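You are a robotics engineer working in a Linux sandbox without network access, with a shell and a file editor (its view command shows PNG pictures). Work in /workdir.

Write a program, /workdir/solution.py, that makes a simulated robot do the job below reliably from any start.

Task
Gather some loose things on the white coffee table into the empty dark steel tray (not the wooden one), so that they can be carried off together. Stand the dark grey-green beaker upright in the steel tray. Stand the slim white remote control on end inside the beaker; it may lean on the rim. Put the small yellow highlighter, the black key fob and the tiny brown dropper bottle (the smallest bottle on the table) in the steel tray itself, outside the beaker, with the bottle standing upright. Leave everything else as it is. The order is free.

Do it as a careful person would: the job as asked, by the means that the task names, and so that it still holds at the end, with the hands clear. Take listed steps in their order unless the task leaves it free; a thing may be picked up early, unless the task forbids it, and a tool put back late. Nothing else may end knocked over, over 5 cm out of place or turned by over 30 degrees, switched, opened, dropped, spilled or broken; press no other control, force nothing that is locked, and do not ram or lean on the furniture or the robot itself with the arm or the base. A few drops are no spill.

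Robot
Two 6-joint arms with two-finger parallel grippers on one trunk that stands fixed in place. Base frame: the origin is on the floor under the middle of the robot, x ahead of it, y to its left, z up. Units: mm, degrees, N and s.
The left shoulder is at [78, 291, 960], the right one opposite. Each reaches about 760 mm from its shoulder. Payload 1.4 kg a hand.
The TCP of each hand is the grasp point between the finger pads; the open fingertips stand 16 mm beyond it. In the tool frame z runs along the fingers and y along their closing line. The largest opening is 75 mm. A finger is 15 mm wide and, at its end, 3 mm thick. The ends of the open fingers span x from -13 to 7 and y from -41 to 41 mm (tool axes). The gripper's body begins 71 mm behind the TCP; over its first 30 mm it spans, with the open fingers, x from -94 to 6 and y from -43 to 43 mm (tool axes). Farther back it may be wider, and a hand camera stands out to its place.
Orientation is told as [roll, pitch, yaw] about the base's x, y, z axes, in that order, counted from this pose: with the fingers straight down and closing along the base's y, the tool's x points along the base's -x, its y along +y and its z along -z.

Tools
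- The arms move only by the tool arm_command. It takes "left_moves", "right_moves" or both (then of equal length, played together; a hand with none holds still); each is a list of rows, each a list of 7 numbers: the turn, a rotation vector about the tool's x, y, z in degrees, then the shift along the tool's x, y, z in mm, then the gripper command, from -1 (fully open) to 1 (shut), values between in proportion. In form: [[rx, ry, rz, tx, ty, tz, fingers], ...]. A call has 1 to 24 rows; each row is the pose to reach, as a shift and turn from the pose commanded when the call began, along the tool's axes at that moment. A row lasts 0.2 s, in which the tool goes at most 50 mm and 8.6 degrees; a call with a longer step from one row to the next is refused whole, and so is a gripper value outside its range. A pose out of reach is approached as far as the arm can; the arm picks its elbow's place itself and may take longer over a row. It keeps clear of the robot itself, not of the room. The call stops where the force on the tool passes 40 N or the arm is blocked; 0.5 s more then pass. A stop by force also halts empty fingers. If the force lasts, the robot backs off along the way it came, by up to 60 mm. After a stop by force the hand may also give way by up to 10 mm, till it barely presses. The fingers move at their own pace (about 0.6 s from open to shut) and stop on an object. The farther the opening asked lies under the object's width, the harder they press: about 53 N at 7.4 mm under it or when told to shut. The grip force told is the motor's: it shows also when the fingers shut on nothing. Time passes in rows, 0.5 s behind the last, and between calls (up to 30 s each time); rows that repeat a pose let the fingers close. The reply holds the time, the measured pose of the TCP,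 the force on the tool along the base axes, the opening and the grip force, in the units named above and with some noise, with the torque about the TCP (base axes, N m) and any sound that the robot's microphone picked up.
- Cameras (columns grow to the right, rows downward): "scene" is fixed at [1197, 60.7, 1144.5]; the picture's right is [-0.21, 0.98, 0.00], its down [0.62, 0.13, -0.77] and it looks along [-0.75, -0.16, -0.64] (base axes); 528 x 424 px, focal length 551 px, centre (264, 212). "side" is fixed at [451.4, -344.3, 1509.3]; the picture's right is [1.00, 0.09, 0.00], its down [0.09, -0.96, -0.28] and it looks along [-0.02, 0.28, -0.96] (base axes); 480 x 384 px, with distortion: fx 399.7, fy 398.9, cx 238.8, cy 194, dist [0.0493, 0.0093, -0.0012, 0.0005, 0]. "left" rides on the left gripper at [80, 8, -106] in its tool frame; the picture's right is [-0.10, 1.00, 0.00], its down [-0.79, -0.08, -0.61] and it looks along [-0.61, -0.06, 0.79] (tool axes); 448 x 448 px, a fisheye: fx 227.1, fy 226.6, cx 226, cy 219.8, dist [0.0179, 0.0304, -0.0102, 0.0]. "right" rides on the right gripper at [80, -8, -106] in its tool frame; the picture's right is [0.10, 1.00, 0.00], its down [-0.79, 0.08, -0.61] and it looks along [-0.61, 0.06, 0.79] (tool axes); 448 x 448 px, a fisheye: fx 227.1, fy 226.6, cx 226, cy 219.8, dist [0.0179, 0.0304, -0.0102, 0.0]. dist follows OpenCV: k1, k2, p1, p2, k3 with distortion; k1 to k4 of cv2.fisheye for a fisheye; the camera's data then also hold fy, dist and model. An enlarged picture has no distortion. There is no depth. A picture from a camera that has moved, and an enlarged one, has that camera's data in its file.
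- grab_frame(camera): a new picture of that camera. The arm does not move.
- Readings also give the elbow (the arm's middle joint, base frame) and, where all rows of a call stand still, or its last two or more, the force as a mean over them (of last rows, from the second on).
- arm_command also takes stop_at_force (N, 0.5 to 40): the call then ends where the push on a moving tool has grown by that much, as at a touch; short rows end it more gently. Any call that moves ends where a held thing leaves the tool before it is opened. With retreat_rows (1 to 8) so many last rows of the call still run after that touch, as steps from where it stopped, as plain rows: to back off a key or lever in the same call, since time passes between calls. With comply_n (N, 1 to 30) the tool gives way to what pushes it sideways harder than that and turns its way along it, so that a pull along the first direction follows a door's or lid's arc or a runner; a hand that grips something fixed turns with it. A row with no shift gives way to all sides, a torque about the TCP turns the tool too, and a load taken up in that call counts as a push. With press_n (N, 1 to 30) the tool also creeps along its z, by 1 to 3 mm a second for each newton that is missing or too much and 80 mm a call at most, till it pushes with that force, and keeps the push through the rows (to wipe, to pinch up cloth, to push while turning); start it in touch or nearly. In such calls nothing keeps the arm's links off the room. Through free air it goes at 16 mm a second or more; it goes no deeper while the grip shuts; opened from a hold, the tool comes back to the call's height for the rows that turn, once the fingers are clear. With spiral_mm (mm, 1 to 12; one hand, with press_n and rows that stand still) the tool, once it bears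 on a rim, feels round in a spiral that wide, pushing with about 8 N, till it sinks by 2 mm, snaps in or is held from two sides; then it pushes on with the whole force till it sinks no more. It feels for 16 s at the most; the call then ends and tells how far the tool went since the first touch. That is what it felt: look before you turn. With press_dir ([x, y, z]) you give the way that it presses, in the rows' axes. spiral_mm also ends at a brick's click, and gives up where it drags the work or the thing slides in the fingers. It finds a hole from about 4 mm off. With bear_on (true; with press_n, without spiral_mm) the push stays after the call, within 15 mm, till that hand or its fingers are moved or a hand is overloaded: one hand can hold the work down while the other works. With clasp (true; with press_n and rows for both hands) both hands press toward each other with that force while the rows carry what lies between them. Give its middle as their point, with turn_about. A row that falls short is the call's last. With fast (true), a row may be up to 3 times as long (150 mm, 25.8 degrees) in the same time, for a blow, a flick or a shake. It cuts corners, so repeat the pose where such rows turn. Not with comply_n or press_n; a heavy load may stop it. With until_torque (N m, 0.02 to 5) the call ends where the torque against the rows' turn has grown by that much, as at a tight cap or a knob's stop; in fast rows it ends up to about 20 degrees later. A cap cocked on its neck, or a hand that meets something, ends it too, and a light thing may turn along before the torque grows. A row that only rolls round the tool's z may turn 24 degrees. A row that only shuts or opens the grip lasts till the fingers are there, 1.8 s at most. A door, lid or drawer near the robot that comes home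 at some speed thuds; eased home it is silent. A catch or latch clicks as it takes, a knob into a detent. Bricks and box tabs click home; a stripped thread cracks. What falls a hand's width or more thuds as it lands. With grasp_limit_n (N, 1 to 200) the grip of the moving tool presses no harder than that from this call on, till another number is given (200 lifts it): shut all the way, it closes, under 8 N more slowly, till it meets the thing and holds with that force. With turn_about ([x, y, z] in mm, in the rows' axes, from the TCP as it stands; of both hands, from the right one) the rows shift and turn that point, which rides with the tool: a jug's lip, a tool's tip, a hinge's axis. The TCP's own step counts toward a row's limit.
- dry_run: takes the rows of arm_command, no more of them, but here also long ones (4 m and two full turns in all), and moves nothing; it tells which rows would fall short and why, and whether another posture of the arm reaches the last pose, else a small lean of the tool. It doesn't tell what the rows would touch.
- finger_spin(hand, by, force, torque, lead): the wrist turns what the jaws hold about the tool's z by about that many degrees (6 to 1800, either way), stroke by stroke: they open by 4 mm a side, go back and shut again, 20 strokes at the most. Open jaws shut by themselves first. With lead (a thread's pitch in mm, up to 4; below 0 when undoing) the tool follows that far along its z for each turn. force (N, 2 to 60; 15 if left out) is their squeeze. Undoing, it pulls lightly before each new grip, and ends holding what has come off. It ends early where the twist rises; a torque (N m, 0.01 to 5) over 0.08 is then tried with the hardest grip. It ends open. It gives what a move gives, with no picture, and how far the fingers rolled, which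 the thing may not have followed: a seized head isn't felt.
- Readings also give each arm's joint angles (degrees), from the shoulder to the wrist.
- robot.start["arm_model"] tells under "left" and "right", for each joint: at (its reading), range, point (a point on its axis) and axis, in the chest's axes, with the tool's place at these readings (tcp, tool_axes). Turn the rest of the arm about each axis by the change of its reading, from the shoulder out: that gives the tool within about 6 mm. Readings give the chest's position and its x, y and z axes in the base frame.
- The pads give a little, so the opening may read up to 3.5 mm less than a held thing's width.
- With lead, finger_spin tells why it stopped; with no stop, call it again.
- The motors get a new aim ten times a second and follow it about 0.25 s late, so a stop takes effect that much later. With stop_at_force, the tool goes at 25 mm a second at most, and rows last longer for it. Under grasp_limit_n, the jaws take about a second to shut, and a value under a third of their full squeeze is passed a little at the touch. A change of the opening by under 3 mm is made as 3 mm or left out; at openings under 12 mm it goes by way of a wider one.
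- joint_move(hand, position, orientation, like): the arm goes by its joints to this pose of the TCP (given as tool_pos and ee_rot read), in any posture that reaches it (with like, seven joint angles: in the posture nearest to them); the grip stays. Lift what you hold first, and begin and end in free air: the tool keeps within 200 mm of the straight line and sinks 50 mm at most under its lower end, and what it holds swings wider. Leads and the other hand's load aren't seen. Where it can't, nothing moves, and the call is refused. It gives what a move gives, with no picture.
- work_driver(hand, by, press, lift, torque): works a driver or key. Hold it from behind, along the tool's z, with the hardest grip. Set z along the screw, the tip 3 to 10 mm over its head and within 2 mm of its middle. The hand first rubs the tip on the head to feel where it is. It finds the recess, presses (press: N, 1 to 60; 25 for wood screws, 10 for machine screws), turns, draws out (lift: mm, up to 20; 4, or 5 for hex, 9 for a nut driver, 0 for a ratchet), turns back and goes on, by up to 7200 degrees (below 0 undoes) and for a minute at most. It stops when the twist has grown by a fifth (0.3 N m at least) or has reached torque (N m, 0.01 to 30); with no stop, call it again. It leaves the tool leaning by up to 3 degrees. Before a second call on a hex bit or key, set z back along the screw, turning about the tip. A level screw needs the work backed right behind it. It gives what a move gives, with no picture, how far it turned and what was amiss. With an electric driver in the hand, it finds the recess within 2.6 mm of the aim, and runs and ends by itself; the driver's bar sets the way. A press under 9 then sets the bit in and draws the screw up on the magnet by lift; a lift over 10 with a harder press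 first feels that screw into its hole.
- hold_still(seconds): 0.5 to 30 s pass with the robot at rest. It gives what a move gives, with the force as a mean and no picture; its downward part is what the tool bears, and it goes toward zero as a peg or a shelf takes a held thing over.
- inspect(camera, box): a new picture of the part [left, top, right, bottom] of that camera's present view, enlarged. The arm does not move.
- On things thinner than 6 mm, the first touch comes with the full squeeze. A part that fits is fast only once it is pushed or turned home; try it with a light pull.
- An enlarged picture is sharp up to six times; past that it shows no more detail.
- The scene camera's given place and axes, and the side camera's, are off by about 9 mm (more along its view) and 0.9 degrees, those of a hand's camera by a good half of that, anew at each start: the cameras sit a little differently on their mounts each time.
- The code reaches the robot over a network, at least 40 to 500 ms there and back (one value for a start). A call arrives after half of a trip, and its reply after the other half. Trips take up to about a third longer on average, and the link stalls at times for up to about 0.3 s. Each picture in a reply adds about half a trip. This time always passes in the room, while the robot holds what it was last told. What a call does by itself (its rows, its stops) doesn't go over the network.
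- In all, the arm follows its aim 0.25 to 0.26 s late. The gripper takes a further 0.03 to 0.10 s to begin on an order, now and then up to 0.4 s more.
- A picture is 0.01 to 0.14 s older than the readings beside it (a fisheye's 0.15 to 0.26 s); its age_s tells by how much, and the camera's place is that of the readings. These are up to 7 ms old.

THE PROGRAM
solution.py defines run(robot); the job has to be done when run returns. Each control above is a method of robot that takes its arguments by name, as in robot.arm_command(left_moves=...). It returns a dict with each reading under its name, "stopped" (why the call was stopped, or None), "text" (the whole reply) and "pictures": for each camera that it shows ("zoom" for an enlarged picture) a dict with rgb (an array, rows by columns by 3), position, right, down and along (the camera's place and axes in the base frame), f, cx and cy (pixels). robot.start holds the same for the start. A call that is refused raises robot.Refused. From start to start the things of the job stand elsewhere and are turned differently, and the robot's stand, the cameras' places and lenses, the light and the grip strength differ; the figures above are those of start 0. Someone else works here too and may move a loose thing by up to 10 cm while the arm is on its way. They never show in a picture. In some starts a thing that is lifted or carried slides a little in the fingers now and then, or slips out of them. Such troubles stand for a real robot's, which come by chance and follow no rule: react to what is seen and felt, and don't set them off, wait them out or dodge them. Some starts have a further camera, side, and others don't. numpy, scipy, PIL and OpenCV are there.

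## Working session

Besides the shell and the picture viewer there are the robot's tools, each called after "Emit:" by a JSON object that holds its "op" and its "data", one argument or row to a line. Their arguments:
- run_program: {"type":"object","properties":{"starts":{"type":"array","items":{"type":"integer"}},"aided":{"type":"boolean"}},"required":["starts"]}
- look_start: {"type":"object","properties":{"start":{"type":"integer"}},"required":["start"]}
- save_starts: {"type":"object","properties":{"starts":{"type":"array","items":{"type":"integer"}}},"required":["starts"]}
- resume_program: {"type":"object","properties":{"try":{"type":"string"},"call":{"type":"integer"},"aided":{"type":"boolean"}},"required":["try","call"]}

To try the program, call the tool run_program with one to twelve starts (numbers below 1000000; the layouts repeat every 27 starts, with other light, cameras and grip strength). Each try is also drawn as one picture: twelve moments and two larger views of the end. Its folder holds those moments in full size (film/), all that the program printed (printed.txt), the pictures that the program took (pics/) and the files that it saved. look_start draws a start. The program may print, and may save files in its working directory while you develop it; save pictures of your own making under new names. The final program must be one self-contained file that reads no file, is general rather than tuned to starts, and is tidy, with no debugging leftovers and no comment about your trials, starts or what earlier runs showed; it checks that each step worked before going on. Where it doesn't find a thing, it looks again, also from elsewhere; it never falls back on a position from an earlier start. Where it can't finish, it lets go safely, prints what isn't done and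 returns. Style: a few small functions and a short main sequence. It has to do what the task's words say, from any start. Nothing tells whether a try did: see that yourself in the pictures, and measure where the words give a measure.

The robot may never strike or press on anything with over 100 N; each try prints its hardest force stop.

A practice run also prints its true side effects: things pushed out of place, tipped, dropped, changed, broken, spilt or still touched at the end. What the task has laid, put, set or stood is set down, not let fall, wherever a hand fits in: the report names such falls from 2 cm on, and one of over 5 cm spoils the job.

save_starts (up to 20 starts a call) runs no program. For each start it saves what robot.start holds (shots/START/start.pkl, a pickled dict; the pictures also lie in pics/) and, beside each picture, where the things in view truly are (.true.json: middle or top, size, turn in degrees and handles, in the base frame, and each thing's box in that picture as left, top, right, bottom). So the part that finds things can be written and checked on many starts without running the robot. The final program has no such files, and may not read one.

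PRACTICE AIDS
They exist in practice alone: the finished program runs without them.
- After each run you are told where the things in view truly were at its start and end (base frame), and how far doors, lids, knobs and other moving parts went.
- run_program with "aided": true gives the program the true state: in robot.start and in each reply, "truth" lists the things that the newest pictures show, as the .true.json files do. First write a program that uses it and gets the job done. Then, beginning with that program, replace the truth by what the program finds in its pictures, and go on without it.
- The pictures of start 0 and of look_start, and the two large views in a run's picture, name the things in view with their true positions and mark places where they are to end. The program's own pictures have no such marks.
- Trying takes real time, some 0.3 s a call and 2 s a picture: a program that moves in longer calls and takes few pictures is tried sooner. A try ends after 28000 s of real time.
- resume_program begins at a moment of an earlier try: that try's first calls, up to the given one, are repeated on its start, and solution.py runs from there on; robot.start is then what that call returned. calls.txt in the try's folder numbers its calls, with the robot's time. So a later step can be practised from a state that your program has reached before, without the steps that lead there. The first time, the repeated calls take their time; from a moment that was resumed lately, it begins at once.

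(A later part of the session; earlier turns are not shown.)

```bash
cd /workdir && sed -n 420,860p solution.py
```

```text
        rows = np.c_[rows * [-1, 1, -1, -1, 1, -1], np.full(len(rows), 1 - 2 * self.asked / OPEN)]
        try:
            self.reading = self.robot.arm_command(**{self.side + '_moves': rows.tolist()})
        except self.robot.Refused as refusal:
            raise Setback(f'a move of the {self.side} arm was refused: {refusal}')
        if self.reading['stopped']:
            raise Setback(f"the {self.side} arm was stopped: {self.reading['stopped']}")

    def move(self, *stops, step=40, start=None):
        """Go through the stops, from where the hand is or from the `start` that something holds it back from.

        The move ends at a row that falls short.
        """
        start = self.read if start is None else self.as_read(start)
        rows = np.r_[start[None], path(start, *map(self.as_read, stops), step=step)]
        for i in range(0, len(rows) - 1, 24):
            self.send(inv(rows[i]) @ rows[i + 1:i + 25])
            if 'out of reach' in self.reading['text']:
                break

    def reach(self, pose):
        """Move to the pose, and make up for what the joints' friction leaves undone."""
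        for _ in range(4 if self.slack(pose) > 1 else 1):
            if distance(self.pose, pose) > 2.5 or turn(self.pose, pose) > 2:
                self.move(pose, step=20)

    def grip(self, opening):
        if self.asked != opening:
            self.asked = opening
            self.send(np.eye(4)[None])

    def look(self, points=None, behind=(), between=False):
        """A picture, enlarged round the points if any.

        The hand and each (model, pose) of `behind` count as unseen; the fingers hide nothing that is `between` them.
        """
        self.reading = self.robot.hold_still(seconds=.5)
        if points is None:
            pic = picture(self.robot.grab_frame(camera=self.side)['pictures'][self.side])
            cv2.circle(pic.seen, tuple(pic.centre.astype(int)), 340, 0, 200)
        else:
            uv = project(self.camera, apply(inv(self.pose @ self.mount), points))
            half = np.clip(np.ptp(uv, axis=0).max() / 2, 37, 150)
            middle = np.clip((uv.min(0) + uv.max(0)) / 2, half, len(self.camera.seen) - half)
            box = np.r_[middle - half, middle + half].astype(int).tolist()
            pic = picture(self.robot.inspect(camera=self.side, box=box)['pictures']['zoom'])
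        pic = pic._replace(pose=self.pose @ self.mount @ inv(self.read) @ pic.pose)
        for model, pose in [(GRIPPER + finger_model(self.opening) * (not between), self.pose), *behind]:
            pic.seen[grow(draw(pic, model, pose)[1], int(pic.f[0] / 60)) > 0] = 0
        return pic

    def calibrate(self):
        """Tell from the open fingertips how the camera sits on its mount."""
        self.grip(OPEN)
        pic = self.look(apply(self.pose, grid((-20, 7), (-52, 52), (-16, 10))), between=True)
        score, fingers = best(refine(pic, finger_model(OPEN), self.pose @ start, [8, 8, 8, 0, 0, 0], (3, 1.5, .7))
                              for start in combine(frame(y=[-4, 4]), frame([-6, 6], 0, [9, -9])))
        if score > .25:
            self.mount = inv(fingers) @ self.pose @ self.mount


# ---------------------------------------------------------------- keeping clear of the room

CELL, MAP_CORNER, MAP_CELLS = 2.0, np.array([0, -800]), (800, 500)


def cells(points):
    return np.rint((points[..., :2] - MAP_CORNER) / CELL).astype(np.int32)


def hand_points(opening):
    """The fingers, and with some room round them the gripper's body, the wrist and the camera."""
    cuts = [(-16, 5, 3), (-8, 12, 4), (0, 20, 6), (10, 30, 8), (20, 39, 11), (30, 48, 15), (42, 60, 20), (57, 100, 28)]
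    fingers = np.concatenate([grid((-7, back), (opening / 2, opening / 2 + thick), (z, z), 20)
                              for z, back, thick in cuts])
    camera = apply(combine(frame(-86, [-30, -10, 10, 30], 120), frame(pitch=np.arange(0, 360, 45))), [[19, 0, 0]])
    return np.r_[fingers, fingers * [1, -1, 1], grid((-12, 100), (-52, 52), (68, 68), 26), camera[:, 0],
                 grid((-50, 100), (-50, 50), (125, 125), 50), disc(100, 200, 44)[::4]]


def thing_points(name):
    points = corners(MODEL[name], np.eye(4))
    return np.unique(np.round(np.r_[points, points * [.5, 1, 1], points * [0, 1, 1]] / 4), axis=0) * 4


class Terrain:
    """The height of everything on the table, seen from above. The bottle, which tips easily, gets a wide berth."""

    def __init__(self, world, without=None):
        self.grown = {0: np.full(MAP_CELLS, TABLE, np.float32)}
        for k in np.linspace(0, 1, 13):
            size = np.array(TRAY_RIM) if k == 0 else (1 - k) * np.array([400, 270]) + k * np.array(TRAY_FLOOR)
            self.fill(apply(world['tray'], outline(*size, 0, corner=50 - 28 * k)), RIM + k * (FLOOR - RIM))
        for name in SIZE.keys() & world.keys() - {without}:
            berth = 1.7 if name == 'bottle' and not lies(name, world[name]) else 1
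            points = corners(MODEL[name], world[name] @ np.diag([berth, berth, 1, 1]))
            self.fill(points, points[:, 2].max())
        for points in sum(world['clutter'].values(), []):
            self.fill(points, points[0, 2])

    def fill(self, points, height):
        cv2.fillConvexPoly(self.grown[0], cv2.convexHull(cells(points)), float(height))

    def above(self, points, margin):
        """How high the lowest of the points is over what stands within `margin` of it."""
        if margin not in self.grown:
            self.grown[margin] = grow(self.grown[0], int(margin / CELL))
        at = cells(points).clip(0, np.array(MAP_CELLS[::-1]) - 1)
        return (points[..., 2] - self.grown[margin][at[..., 1], at[..., 0]]).min(-1)

    def strain(self, points, margins=(2, 6, 10, 16, 22)):
        """0 with the widest of the margins round the points, growing as they get less, infinite without any."""
        tight = sum(self.above(points, margin) < -2.5 for margin in margins)
        return np.where(tight < len(margins), tight ** 2, np.inf)

    def hides(self, points, eyes):
        """The share of the points that something hides from each of the eyes."""
        lines = points[:, None] + np.linspace(0, .5, 20)[:, None] * (eyes[:, None, None, :3, 3] - points[:, None])
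        return (self.above(lines, 0) < -2.5).mean(1)


# ---------------------------------------------------------------- ways to hold a thing: poses of the hand and costs

def in_tray(world, pose):
    return bool((abs((inv(world['tray']) @ pose)[:2, 3]) < np.array(TRAY_RIM) / 2 - 15).all())


def beside(world, hand, poses):
    """How far the poses are from the tray's middle, toward this hand's side."""
    return SIDES[hand.side] * (poses - world['tray'])[..., 1, 3]


def surface(world, pose):
    return FLOOR if in_tray(world, pose) else TABLE


def rest_on(poses, points, height):
    """The poses raised or lowered till the lowest of their points is at this height."""
    return shifted(poses, (height - apply(poses, points)[..., 2].min(-1))[..., None] * UP)


def stretch(hand, poses):
    """The cost of coming near the joints' limits."""
    room = hand.slack(poses)
    return np.where(room > 1.5, np.maximum(8 - room, 0) ** 2 / 8, np.inf)


def fingertips(name):
    return grid((-7, 5), np.array([-.5, .5]) * OPENING[name], (-16, -16), 80)


def across(world, name, along, pitches, rolls=0):
    """Hand poses across the width of a thing that lies, with the fingertips down on the surface."""
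    pose = world[name]
    poses = combine(level(pose, 0), frame(yaw=[0, 180]), frame(along), frame(roll=rolls), frame(pitch=pitches),
                    frame(-2, 0, 9))
    return rest_on(poses, fingertips(name), surface(world, pose))


def grasps(world, name, hand):
    """The beaker by its rim, the standing bottle by its body, what lies across its width."""
    pose, turns, pitches = world[name], frame(yaw=np.arange(0, 360, 15)), np.arange(-55, 36, 5)
    if name == 'beaker':
        poses = combine(pose, turns, frame(0, [39.5, -39.5], 54, [-5, 5]), frame(pitch=pitches[2:12]), frame(-8, 0, -4))
    elif name in FLAT:
        poses = across(world, name, [0, -10, -20], pitches[:-2], [0, -8, 8])
    elif lies(name, pose):
        poses = across(world, name, [6, -10], pitches, [0, -15, 15])
    else:
        poses = combine(pose, turns, frame(pitch=pitches[2:-5]), frame(-4, 0, 4))
    awkward = lies(name, pose) * (gap(poses, pose) / 15 + 40 * abs(poses[:, 2, 1]))
    return poses, 6 * (1 - poses[:, 2, 2]) + awkward + stretch(hand, poses)


def end_grasps(world, name, hand):
    """The remote by one end, so that it hangs down when the fingers point ahead."""
    poses = across(world, name, 50, [10, 15, 20, 25])
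    return poses, stretch(hand, poses)


def presses(world, name, hand):
    """One tip of the open fingers on a lying thing's nearer half. That reaches farther than any grasp.

    A finger that lies too flat touches with its slippery edge instead of its pad.
    """
    height, width, length = sorted(SIZE[name])
    ends = level(world[name], world[name][2, 3] + height / 2) @ frame([(width - length) / 2, (length - width) / 2])
    spot = min(ends, key=lambda end: gap(end, hand.shoulder))
    aims = combine(frame(*spot[:3, 3], yaw=bearing(hand, spot) + np.arange(-30, 31, 10)),
                   frame(5, 0, 4, 0, np.arange(-50, -29, 4)))
    poses = np.concatenate([combine(aims, frame(yaw=-side * np.array([0, 20, 40, 60])), frame(7, side * 38.5, 16))
                            for side in (-1, 1)])
    room, flat = hand.slack(poses), (.7 - poses[:, 2, 2]).clip(0)
    return poses, np.where(room > -8, np.maximum(5 - room, 0) ** 2 + 200 * flat, np.inf)


def as_held(world, name, hand):
    return hand.pose[None], np.zeros(1)


def askew(name, grips, held):
    """The grips, also with the thing leaning a little: set down so, on one edge, it settles when let go."""
    most, low = 20 if name in FLAT else 4, -SIZE[name][2] / 2
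    angles = np.linspace(-most, most, 7)
    leans = combine(frame(roll=.6 * angles), frame(pitch=angles)) if held else frame(pitch=angles[1::2])
    poses = combine(rest_on(leans, corners(MODEL[name], np.eye(4)), low), grips)
    lift = (low - apply(poses, fingertips(name))[..., 2].min(-1)).clip(0)
    return shifted(poses, lift[:, None] * UP), np.repeat(turn(leans, np.eye(4)) * 4 / most, len(grips)) + lift / 3


def opening(name, holds):
    return OPEN if holds is presses else OPENING[name]


# ---------------------------------------------------------------- places to put a thing: its poses and costs

HOME = {'bottle': (10, 78), 'highlighter': (-125, -10), 'fob': (-105, 55), 'beaker': (60, -30)}   # wished-for spots


def spots(world, name, hand, places, height, yaws, pitch=0):
    """The thing at those of the places that the hand may reach, and the cost of its nearness to anything else."""
    goals = combine(places[gap(places, hand.shoulder) < 640], frame(pitch=pitch, yaw=yaws))
    goals[:, 2, 3] = height + abs(goals[:, 2, :3]) @ SIZE[name] / 2
    return goals, Terrain(world, name).strain(apply(goals, thing_points(name)), (4, 10, 16, 24, 32))


def tray_places(world, name, hand, home=None):
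    """Free places on the tray's floor; for the beaker, where the remote can be brought to it."""
    floor = combine(world['tray'], frame(*grid((-155, 155), (-95, 95), (0, 0), 10).T))
    yaws = np.arange(0, 360, 20) if lies(name, world[name]) else heading(world[name]) + np.arange(-60, 61, 20)
    goals, costs = spots(world, name, hand, floor, FLOOR, yaws)
    costs = costs + gap(goals, world['tray'] @ frame(*home or HOME[name])) / 25
    if name == 'beaker':
        turns = bearing(hand, goals)[:, None] + [-30, -15, 0, 15, 30]
        costs = costs + stretch(hand, frame(goals[:, :1, 3], goals[:, 1:2, 3], FLOOR + 125, 0, -75, turns)).min(1)
    return goals, costs


def aside_places(world, name, hand):
    """Places on this hand's side of the tray, out of the other hand's way."""
    goals, costs = tray_places(world, name, hand, home=(-110, 70 * SIDES[hand.side]))
    return goals, np.where(beside(world, hand, goals) > 20, costs, np.inf)


def in_beaker(world, name, hand):
    """The remote on end in the beaker, if need be leaning a little."""
    stand = frame(*world['beaker'][:2, 3], FLOOR + 5 + SIZE[name][0] / 2, yaw=np.arange(0, 360, 10))
    goals = combine(stand, frame(pitch=np.add.outer([-90, 90], [0, -5, 5, -10, 10]).ravel()), frame(roll=[0, 180]))
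    return goals, 400 * (1 - abs(goals[:, 2, 0]))


def on_table(world, goals, costs, name):
    """Rule out places that are nearer to the table's front edge than the foremost of the things stood."""
    return goals, np.where(apply(goals, thing_points(name))[..., 0].min(1) > world['edge'], costs, np.inf)


def table_places(world, name, hand, pitch=0):
    """Free places on the table round the thing."""
    around = combine(frame(*world[name][:2, 3]), frame(*grid((-180, 90), (-135, 135), (0, 0), 15).T))
    goals, costs = spots(world, name, hand, around, TABLE, np.arange(0, 360, 20), pitch)
    return on_table(world, goals, costs + gap(goals, world[name]) / 50, name)


def handy_places(world, name, hand):
    """Places on the table where the thing is well taken: the remote across the arm, other flat things along it."""
    goals, costs = table_places(world, name, hand)
    off_line = abs(np.sin(np.radians(heading(goals) - bearing(hand, goals) - 90 * (name == 'remote'))))
    wanted = 330 if name == 'remote' else 440
    return goals, costs + 20 * off_line * (name in FLAT) + abs(gap(goals, hand.shoulder) - wanted) / 15


def righting_places(world, name, hand):
    """Places where a toppled thing won't roll off the table, best so that it can be taken at a slant and stood up."""
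    goals, costs = table_places(world, name, hand, 90)
    poses = goals[:, None] @ frame(0, 0, 6, 0, [-60, 45], [0, 180])
    cramped = Terrain(world, name).strain(apply(poses, hand_points(OPENING[name])) + 4 * UP) - hand.slack(poses) / 4
    rolling = abs(goals[:, 1, 2])
    costs = costs + 10 + 8 * rolling + (cramped + stretch(hand, poses)).min(1).clip(max=30)
    safe = goals[:, 0, 3] > world['edge'] + 30 + 45 * rolling
    return goals, np.where(safe & (hand.load is not None or turn(goals, world[name]) > 45), costs, np.inf)


def nearer_places(world, name, hand):
    """Places nearer to the shoulder, or with more room round them, that the thing can slide to in a straight line."""
    shifts = grid((-200, 60), (-140, 140), (0, 0), 10)
    goals = combine(frame(*shifts.T), world[name])
    terrain, now = Terrain(world, name), apply(world[name], thing_points(name))
    costs = terrain.strain(now + shifts[:, None], (4, 12, 24, 40)) + 3 * np.max(
        [terrain.strain(now + k * shifts[:, None], (0, 4)) for k in (.2, .4, .6, .8)], 0)
    costs = costs + np.maximum(gap(goals, hand.shoulder) - 400, 0) / 8 + gap(goals, world[name]) / 50
    costs[gap(goals, world[name]) < 30] = np.inf
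    return (goals, costs) if in_tray(world, world[name]) else on_table(world, goals, costs, name)


# ---------------------------------------------------------------- choosing the next step

Plan = namedtuple('Plan', 'name hand holds places grasp goal end cost')


def change(poses, now):
    """A cost that makes a new plan keep to the pose already taken."""
    return np.minimum(gap(poses, now) + turn(poses, now), 40) / 10


def choose(world, name, hand, holds, places, keep=None):
    """The cheapest pair of a hold and a place for which the hand reaches and fits at both ends, or None."""
    terrain, points = Terrain(world, name), hand_points(opening(name, holds))
    sag, stages = (12 * UP, np.linspace(0, 1, 7)[1:]) if holds is presses else (0, [1])
    poses, costs = holds(world, name, hand)
    if not hand.load:
        hidden = terrain.hides(apply(world[name], thing_points(name)), shifted(poses @ hand.camera.pose, 45 * UP))
        costs = costs + terrain.strain(apply(poses, points) - sag) + 25 * hidden
        costs = costs + turn(poses, hand.pose) / 100 + change(poses, hand.pose)
        costs = costs + sum(2 * (4 - change(poses, failed)) for failed in world['failed'])
    usable = [i for i in np.argsort(costs)[:100] if costs[i] < np.inf]
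    goals, goal_costs = places(world, name, hand)
    goal_costs = goal_costs + (0 if keep is None else change(goals, keep))
    goals, goal_costs = goals[np.isfinite(goal_costs)], goal_costs[np.isfinite(goal_costs)]
    if not usable or not len(goals):
        return None
    grasped = inv(world[name]) @ poses[usable]
    grips, extra = (grasped, 0) if places in (in_beaker, nearer_places) else askew(name, grasped, hand.load)
    costs = np.resize(costs[usable], len(grips)) + extra
    totals = np.array([stretch(hand, goals @ grip) + cost + goal_costs for grip, cost in zip(grips, costs)])
    order, plan = np.argsort(totals, axis=None)[:np.isfinite(totals).sum()], None
    for start in range(0, len(order), 500):
        i, j = np.unravel_index(order[start:start + 500], totals.shape)
        if plan and plan.cost <= totals[i[0], j[0]]:
            break
        way = [world[name] + k * (goals[j] - world[name]) for k in stages]
        full = totals[i, j] + np.max([terrain.strain(apply(w @ grips[i], points) - sag) for w in way], 0)
        k = full.argmin()
        if full[k] < (plan.cost if plan else np.inf):
            plan = Plan(name, hand, holds, places, grasped[i[k] % len(usable)], goals[j[k]],
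                        goals[j[k]] @ grips[i[k]], full[k])
    return plan


def finished(world, name):
    pose = world.get(name)
    if pose is None or not in_tray(world, pose):
        return False
    if name == 'remote':
        return finished(world, 'beaker') and bool(gap(pose, world['beaker']) < 30 and abs(pose[2, 0]) > .8)
    return name in FLAT or not lies(name, pose)


def next_step(world, hands, name):
    """Carry the thing to its place, unless it pays to lay it better, slide it nearer or make room for it first."""
    hand, other = sorted(hands, key=lambda hand: gap(world[name], hand.shoulder))
    final = (end_grasps, in_beaker) if name == 'remote' else (grasps, tray_places)
    direct = choose(world, name, hand, *final)
    if direct and direct.cost < 20:
        return direct
    better = choose(world, name, hand, grasps, handy_places)
    if not better and name not in FLAT and lies(name, world[name]):
        better = choose(world, name, hand, grasps, righting_places)
    slides = name in FLAT or lies(name, world[name]) and not better
    nearer = slides and choose(world, name, hand, presses, nearer_places)
    room = [choose(world, thing, other, grasps, aside_places)
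            or thing in FLAT and choose(world, thing, other, presses, nearer_places)
            for thing in SMALL if finished(world, thing) and beside(world, hand, world[thing]) > 0]
    ways = [direct] if direct else []
    for first in filter(None, [better, nearer, *room]):
        then = choose({**world, first.name: first.goal}, name, hand, *final)
        ways += [first._replace(cost=first.cost + 5 + then.cost)] if then else []
    if ways:
        return min(ways, key=lambda plan: plan.cost)
    return next(filter(None, [*room, better])) if better else nearer


def next_plan(world, hands):
    """The first step that can be made: tall things go before the flat ones beside them, near ones before far ones."""
    flat = sorted({'highlighter', 'fob'} & world.keys(), key=lambda name: gap(world[name], shoulder('left')))
    for name in ['bottle', *flat, 'beaker'] + ['remote'] * finished(world, 'beaker'):
        plan = name in world and not finished(world, name) and next_step(world, hands, name)
        if plan:
            return plan


# ---------------------------------------------------------------- finding the things

SURE = .36      # the least score of a match that is believed
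STEEL = .42     # the tray's brightness, counted from the table's
LOOKOUTS = [(110, 130), (160, 40), (50, 170)]       # how far back from the tray's middle and aside a hand looks down


def ground(world, pose):
    """How bright the surface under a thing is."""
    return STEEL if in_tray(world, pose) else 1.0


def distinct(found, count, apart=25):
    """The best matches that are not at the same place."""
    kept = []
    for score, pose in sorted(found, key=lambda match: -match[0]):
        if len(kept) < count and all(gap(pose, other) > apart for _, other in kept):
            kept.append((score, pose))
    return kept


def find_tray(pic, tilt=0):
    """The steel tray's score and pose in a picture whose camera may be tilted by so many degrees."""
    found, eye = [], frame(*pic.pose[:3, 3])
    for roll, pitch in product({-tilt, 0, tilt}, repeat=2):
        nod = eye @ frame(roll=roll, pitch=pitch) @ inv(eye)
        view = window(pic._replace(pose=nod @ pic.pose), outline(700, 700, RIM, 540), 4.5, LOOK_DOWN)
        score, pose = search(view, MODEL['tray'], frame(540, 0, RIM, yaw=np.arange(-36, 37, 4)))[0]
        found.append((score, inv(nod) @ pose))
    play = [20, 20, 10, tilt, tilt, 5]
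    found = [refine(pic, MODEL['tray'], pose, play, (6, 3), axes=LOOK_DOWN) for _, pose in distinct(found, 4, -1)]
    return refine(pic, MODEL['tray'], best(found)[1], play, (1.8,), axes=LOOK_DOWN)


def find_clutter(pic, world, side):
    """The outlines of the wooden tray and of the tins on it, if their brown and red show on this side."""
    view = window(pic, outline(500, 400, RIM - 10, 520, world['tray'][1, 3] + 370 * side), 2.5, LOOK_DOWN)
    plain = window(pic, apply(world['tray'], outline(400, 500, 0)), 5, LOOK_DOWN).rgb.reshape(-1, 3)
    white = np.median(plain[plain.sum(1) > np.percentile(plain.sum(1), 70)], 0)
    red, green, blue = np.log((cv2.GaussianBlur(view.rgb, (0, 0), 1) + 6.) / (white + 6)).transpose(2, 0, 1)
    warm = view.seen * (red - blue > .35) * (red - green > .12)
    for name in SIZE.keys() & world.keys():
        warm[grow(draw(view, MODEL[name], world[name])[1], 2) > 0] = 0
    patches = cv2.connectedComponents(grow(warm, 1))[1]
    tins = np.flatnonzero(np.bincount(patches[warm * (red - green > .7) > 0]) > 600)
    if not len(tins):
        return []
    hull = cv2.convexHull(np.argwhere(np.isin(patches, tins).T).astype(np.int32))[:, 0]
    edge = view.pose[:3, 3] + ray(view, hull) * (view.pose[2, 3] - RIM + 10)
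    return [edge + 15 * UP, edge + [28, 28 * side, 235]]


def candidates(pic, world, name, side, toppled=False):
    """Where the thing may be, in the tray or on this side of it, going by a wide picture."""
    height = TABLE + SIZE[name][0 if toppled else 2] / 2
    area = grid((300, 740), world['tray'][1, 3] + side * np.array([-110, 400]), (height, height), 130)
    view = window(pic, area, 1.6 if name in SMALL else 2.5, LOOK_DOWN, margin=40)
    flat = toppled or name in FLAT
    poses = frame(*area.mean(0), 0, 90 * toppled, np.arange(0, 360, 12)) if flat else frame(*area.T)
    found = [(score, pose) for shade in (1.0, STEEL) for score, pose in search(view, MODEL[name], poses, shade)
             if ground(world, pose) == shade]
```

```bash
cd /workdir && sed -n 860,1260p solution.py
```

```text
             if ground(world, pose) == shade]
    poses = [spun(pose, yaw) for _, pose in distinct(found, 5) for yaw in (0, 180)[:1 + flat]]
    return distinct([refine(pic, MODEL[name], pose, [8, 8, 0, 0, 0, 10 * flat], (2, 1.2), ground(world, pose),
                            level(pose, height)) for pose in poses], 3)


def surroundings(name, pose, doubt):
    return (corners(MODEL[name], pose)[:, None] + doubt * np.r_[np.eye(3), -np.eye(3)]).reshape(-1, 3)


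def match(pic, name, pose, doubt, play, shades, pivot=None):
    """Seek the thing within about `doubt` of the pose, before any of these backgrounds: (score, pose)."""
    view, fits = window(pic, surroundings(name, pose, doubt), 1.2), []
    depths = np.outer([-.7, 0, .7], doubt * unit(pose[:3, 3] - pic.pose[:3, 3]))
    tries = [shifted(spun(pose, yaw), depth) for depth in depths for yaw in {-play[5], 0, play[5]}]
    for shade in shades:
        found = [m for m in search(view, MODEL[name], tries, shade) if distance(m[1], pose) < 1.8 * doubt]
        for start in [pose] + [seen for _, seen in distinct(found, 2, 6)]:
            about = level(start, start[2, 3]) if pivot is None else pivot
            score, seen = refine(pic, MODEL[name], start, play, (2, 1.2), shade, about)
            fits.append((score - .04 * (distance(seen, pose) / doubt) ** 2, seen, shade, about))
    _, seen, shade, about = best(fits)
    return refine(pic, MODEL[name], seen, play, (.6,), shade, about)


def sight(world, hand, name, pose, doubt, behind=()):
    """Look closely for a thing that rests near this pose: (score, pose). The glossy beaker mirrors any background."""
    pic = hand.look(surroundings(name, pose, doubt), behind)
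    shades = {1.0, STEEL} if name == 'beaker' else {ground(world, pose)}
    return match(pic, name, pose, doubt, [10, 10, 10, 2, 2, 10 * lies(name, pose)], shades)


def settled(seen, like):
    """The pose `like`, moved and turned on its surface to where the thing was seen."""
    return shifted(spun(like, heading(seen @ inv(like))), (seen - like)[:3, 3] * [1, 1, 0])


def at_height(pic, pose, height):
    """The pose slid along the camera's line of sight to this height."""
    way = (pose - pic.pose)[:3, 3]
    return shifted(pose, way * (height - pose[2, 3]) / way[2])


def tray_from_afar(robot):
    """The tray's score and pose as the fixed camera shows it."""
    pic = picture(robot.grab_frame(camera='scene')['pictures']['scene'])
    score, pose = find_tray(pic)
    return score, at_height(pic, pose, RIM)


def remote_in_beaker(world, hand):
    """The remote's pose if its white end shows over the beaker's mouth."""
    top = shifted(world['beaker'], 86 * UP)
    pic = hand.look(apply(top, disc(150, 0)))
    view = window(pic, apply(top, disc(110, 0)), 1.2)
    _, end = search(view, REMOTE_END, top @ frame(yaw=np.arange(0, 180, 10)), .6)[0]
    if refine(pic, REMOTE_END, end, [8] * 6, (1.2,), .6)[0] > .47:
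        return top @ frame(z=-SIZE['remote'][0] / 2, pitch=90)


def locate(world, hand, name, pic):
    """The thing's pose: where it was last, or else the best of the free places that the wide picture points to."""
    def free(pose):
        return all(gap(pose, world[other]) > 20 for other in SIZE.keys() & world.keys() - {name})

    def guesses():
        if name in world and not (name == 'remote' and finished(world, name)):
            yield world[name]
        for toppled in (False, True)[:1 + (name == 'bottle')]:
            likely = candidates(pic, world, name, SIDES[hand.side], toppled)
            yield from (pose for score, pose in likely if score > .33 and free(pose))

    found = [(0, np.eye(4))]
    for guess in guesses():
        score, seen = sight(world, hand, name, guess, 20)
        found.append((score, settled(at_height(pic, seen, guess[2, 3]), guess)))
        if score > SURE + .12:
            break
    score, pose = best(found)
    if score > SURE + .1 * lies(name, pose):
        return pose
    if name == 'remote' and finished(world, 'beaker'):
        return remote_in_beaker(world, hand)


def take_bearings(world, hand, back, aside):
    """Look down from beside the tray's near end, and tell from the tray where the hand truly is.

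    Returns the picture, or None if it shows no tray. The fixed camera tells where the tray is, unless it is far out.
    """
    x, y = world['tray'][:2, 3] + [-back, SIDES[hand.side] * aside]
    spots = frame(x - np.arange(0, 150, 15), y, 790, pitch=-5)
    travel(world, hand, spots[np.argmax(hand.slack(spots) > 3)])
    pic = hand.look()
    score, seen = find_tray(pic, 4)
    if score < .33:
        return None
    _, tray = tray_from_afar(hand.robot)
    world['tray'] = tray if gap(tray, seen) < 120 and abs(heading(tray) - heading(seen)) < 9 else level(seen, RIM)
    hand.is_at(world['tray'] @ inv(seen) @ hand.pose)
    return pic._replace(pose=world['tray'] @ inv(seen) @ pic.pose)


def look_round(world, hand, names, spot):
    """Seek the things from one spot, and return the names of those that it did not show."""
    side, pic, missing = SIDES[hand.side], take_bearings(world, hand, *spot), []
    if pic is None:
        return names
    for name in names:
        elsewhere = name in world and beside(world, hand, world[name]) < -150
        pose = world[name] if elsewhere else locate(world, hand, name, pic)
        if pose is None:
            missing.append(name)
        else:
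            world[name] = pose
            world['edge'] = min(world['edge'], corners(MODEL[name], pose)[:, 0].min())
    world['clutter'][hand.side] = find_clutter(pic, world, side)
    return missing


def survey(world, hands, spots):
    """Find the things anew, and each hand's bearings; what one spot doesn't show is sought from the others."""
    missing = list(SIZE)
    for spot, (hand, other) in product(spots, [hands, hands[::-1]]):
        make_way(world, other)
        missing = look_round(world, hand, missing, spot)
        if not missing and other.biases:
            break
    for name in missing:
        world.pop(name, None)


# ---------------------------------------------------------------- handling the things

def raised(pose, height):
    return shifted(pose, max(height - pose[2, 3], 0) * UP)


def carried(world, hand):
    return [(MODEL[hand.load], world[hand.load])] if hand.load else []


def carry_along(world, hand, before):
    """Keep the load's pose in step with the hand's."""
    if hand.load:
        world[hand.load] = hand.pose @ inv(before) @ world[hand.load]


def travel(world, hand, goal):
    """Go up, across and down to the goal, just so high that the hand and its load pass over everything."""
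    terrain, points = Terrain(world, hand.load), hand_points(hand.opening)
    if hand.load:
        points = np.r_[points, apply(inv(hand.pose) @ world[hand.load], thing_points(hand.load))]
    way = np.r_[hand.pose[None], path(hand.pose, goal, step=15)]
    room = 35 if gap(hand.pose, goal) > 80 else 18
    needs = [(way[:, 2, 3] + room - terrain.above(apply(way, points), margin)).max() for margin in (24, 12, 4)]
    height, before = next(need for need in needs if need < needs[-1] + 70), hand.pose
    top = raised(goal, height)
    hand.move(raised(hand.pose, height))
    if hand.slack(top) > 1:
        hand.move(top)
        hand.reach(top)
    hand.move(top, goal)
    hand.reach(goal)
    carry_along(world, hand, before)


def make_way(world, hand):
    """Take an idle hand up and away from the tray."""
    if beside(world, hand, hand.pose) < 240 or hand.pose[2, 3] < 640:
        travel(world, hand, frame(380, world['tray'][1, 3] + 330 * SIDES[hand.side], 820))


def lower(hand, goal, beyond, early=12):
    """Come straight down to the goal, and at most so far beyond it. Tells whether something held the hand up."""
    hand.reach(shifted(goal, (early + 23) * UP))
    hand.move(shifted(goal, early * UP), step=12)
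    heights, push = [hand.pose[2, 3]], hand.push
    while heights[-1] > goal[2, 3] + 1.5 - beyond:
        hand.move(shifted(hand.pose, (goal - hand.pose)[:3, 3] * [.4, .4, 0] - 3 * UP))
        heights.append(hand.pose[2, 3])
        if hand.push > push + 15 or len(heights) > 3 and heights[-4] - heights[-1] < 3.5:
            hand.move(shifted(hand.pose, 6 * UP))
            return True
    return False


def over(world, name, hand, pose):
    """The pose from which the hand looks at a thing before it comes down on it."""
    top = corners(MODEL[name], world[name])[:, 2].max()
    return raised(shifted(pose, 45 * UP), top + 35 + pose[2, 3] - apply(pose, hand_points(hand.opening))[:, 2].min())


def approach(world, plan):
    """Bring the hand over the thing and look. What the thing seems to be off is put down to the hand's readings."""
    name, hand = plan.name, plan.hand
    for attempt in range(4):
        hand.grip(opening(name, plan.holds))
        hover = over(world, name, hand, world[name] @ plan.grasp)
        if attempt and gap(hover, hand.pose) < 20 and turn(hover, hand.pose) < 12:
            break
        travel(world, hand, hover)
        score, seen = sight(world, hand, name, world[name], 35)
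        if score < SURE:
            world['failed'].append(world.pop(name) @ plan.grasp)
            raise Setback(f'the {name} is not where it was')
        error = (seen - world[name])[:3, 3].clip([-16, -16, -40], [16, 16, 40])
        hand.bias, world[name] = hand.bias + error, settled(shifted(seen, -error), world[name])
        plan = choose(world, name, hand, plan.holds, plan.places)
        if not plan:
            return None
    hand.biases.append(hand.bias)
    travel(world, hand, over(world, name, hand, world[name] @ plan.grasp))
    return plan


def check_load(world, hand):
    """Feel that the thing is in the hand and see how it sits there, unless it is flat and shows only its end."""
    name, pose = hand.load, world[hand.load]
    if abs(hand.opening - (5 if name == 'beaker' else SIZE[name][1])) > 4:
        raise Setback(f'the {name} is not in the hand')
    if name not in FLAT or unit((inv(pose) @ hand.pose @ hand.camera.pose)[:3, 3])[2] > .6:
        pic = hand.look(surroundings(name, pose, 12), between=name != 'beaker')
        play = [8, 3, 8, 1, 1.5, 0] if name == 'bottle' else [8, 4, 8, 3, 4, 3]
        score, seen = match(pic, name, pose, 12, play, {1.0, STEEL}, hand.pose)
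        if score < .22:
            raise Setback(f'the {name} does not sit in the hand as it should')
        world[name] = seen


def pick_up(world, plan):
    """Close the fingers on the thing, lift it a little and check the hold."""
    name, hand = plan.name, plan.hand
    lower(hand, world[name] @ plan.grasp, 15 * lies(name, world[name]))
    hand.grip(0)
    hand.load, hand.taken_at = name, hand.read
    hand.move(shifted(hand.pose, 40 * UP), step=12)
    world[name] = hand.pose @ inv(plan.grasp)
    check_load(world, hand)


def replan(world, plan):
    """The plan for the thing as it now sits in the hand."""
    new = choose(world, plan.name, plan.hand, as_held, plan.places, keep=plan.goal)
    if not new:
        raise Setback(f'there is no place for the {plan.name} as it is held')
    return new


def release(world, plan):
    """Lower the thing till its surface bears it, let go and rise."""
    name, hand = plan.name, plan.hand
    lower(hand, plan.end, 20, early=20)
    hand.grip(OPENING[name])
    hand.load, world[name] = None, plan.goal
    hand.move(over(world, name, hand, hand.pose), step=12)


def put_down(world, plan):
    """Carry the thing over its place, see that it and the tray are as they were, and set it down."""
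    hand, before = plan.hand, plan.hand.pose
    hand.bias = np.mean(hand.biases, 0)
    carry_along(world, hand, before)
    plan = replan(world, plan)
    travel(world, hand, shifted(plan.end, 60 * UP))
    score, tray = tray_from_afar(hand.robot)
    if score > .3 and gap(tray, world['tray']) > 20:
        raise Setback('the tray is not where it was')
    check_load(world, hand)
    plan = replan(world, plan)
    travel(world, hand, shifted(plan.end, 60 * UP))
    release(world, plan)


def insert(world, plan):
    """Stand the remote in the beaker, which the camera sees past it only from behind and aside."""
    hand = plan.hand
    for back in (100, 30, 30, 30):
        plan = replan(world, plan)
        goal = plan.end
        travel(world, hand, shifted(goal, frame(yaw=heading(goal))[:3, :3] @ [-back, 70 * SIDES[hand.side], 130]))
        check_load(world, hand)
        score, seen = sight(world, hand, 'beaker', world['beaker'], 15 + back / 3, carried(world, hand))
        if score < .25:
            raise Setback('the beaker is not where it was')
        error = (seen - world['beaker'])[:3, 3]
        hand.bias, world['remote'] = hand.bias + error, shifted(world['remote'], -error)
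        if back < 100:
            plan = replan(world, plan)
            travel(world, hand, shifted(plan.end, 138 * UP))
            before = hand.pose
            if not lower(hand, shifted(plan.end, 80 * UP), 0, early=35):
                return release(world, plan)
            hand.move(before)
    raise Setback('the remote does not go into the beaker')


def slide(world, plan):
    """Bend the soft wrist so that a fingertip bears on the thing, draw it along, ease off and rise.

    Each leg is a move of its own, because the bend may fall short at the arm's full reach.
    """
    name, hand = plan.name, plan.hand
    lower(hand, world[name] @ plan.grasp, 15)
    wrist = frame(*apply(hand.pose, [[44, 0, 240]])[0], yaw=bearing(hand, hand.pose))
    start, way = hand.pose, (plan.goal - world[name])[:3, 3]
    bent = wrist @ frame(pitch=15) @ inv(wrist) @ start
    stops = [start, bent, shifted(bent, way), shifted(start, way), shifted(start, way + 50 * UP)]
    for last, stop in zip(stops, stops[1:]):
        hand.move(stop, step=20, start=last)
    world[name] = plan.goal


def confirm(world, hand, name):
    """See, from above the tray's wall, that the thing has come to rest where it was meant to."""
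    hand.move(shifted(hand.pose, 70 * UP))
    score, seen = sight(world, hand, name, world[name], 25)
    if score < SURE:
        del world[name]
        raise Setback(f'the {name} did not come to rest as it should')
    world[name] = settled(seen, world[name])


def recover(world, hand):
    """Set down what the hand still holds, on a free spot or else where it was taken, and lift the hand clear."""
    name = hand.load
    if name and hand.opening > 2:
        plan = choose(world, name, hand, as_held, handy_places)
        for goal in ([plan.end] if plan else []) + [hand.as_true(hand.taken_at)]:
            with suppress(Setback):
                travel(world, hand, shifted(goal, 50 * UP))
                lower(hand, goal, 20)
                break
    hand.load = None
    with suppress(Setback):
        if name:
            world.pop(name)
            hand.grip(OPENING[name])
        hand.move(shifted(hand.pose, 60 * UP))


# ---------------------------------------------------------------- the job

def carry_out(world, plan):
    """One step: slide a thing, or carry it. A hold with which it failed is avoided from then on."""
    plan = approach(world, plan)
    if not plan:
        return
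    world['failed'].append(world[plan.name] @ plan.grasp)
    if plan.holds is presses:
        slide(world, plan)
    else:
        pick_up(world, plan)
        (insert if plan.places is in_beaker else put_down)(world, plan)
    if plan.places is not in_beaker:
        confirm(world, plan.hand, plan.name)
    world['failed'].pop()


def first_look(robot):
    """What is known before the hands have looked: where the tray is, and that tall things may stand anywhere."""
    unseen = {side: [outline(900, 800, 740, 450, 400 * sign)] for side, sign in SIDES.items()}
    return {'tray': tray_from_afar(robot)[1], 'clutter': unseen, 'edge': np.inf, 'failed': []}


def undone(world):
    return [name for name in SIZE if not finished(world, name)]


def fresh_plan(world, hands):
    """The next step after a new look. If there is none, what is still undone is sought afresh from other spots."""
    for spots in (LOOKOUTS, LOOKOUTS[1:]):
        survey(world, hands, spots)
        plan = next_plan(world, hands)
        if plan or not undone(world):
            return plan
        for name in undone(world):
            world.pop(name, None)


def run(robot):
    """Make step after step, till a fresh look shows that nothing more can be done."""
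    hands, world = [Hand(robot, side) for side in ('right', 'left')], first_look(robot)
    for hand in hands:
        hand.calibrate()
    plan = None
    for _ in range(24):
        try:
            plan = plan and next_plan(world, hands) or fresh_plan(world, hands)
            if not plan:
                break
            hands.sort(key=lambda hand: hand is not plan.hand)
            make_way(world, hands[1])
            carry_out(world, plan)
        except Setback as trouble:
            print(trouble)
            recover(world, hands[0])
            plan = None
    print('Not in place: ' + ', '.join(undone(world)) if undone(world) else 'Everything is in the tray.')
```

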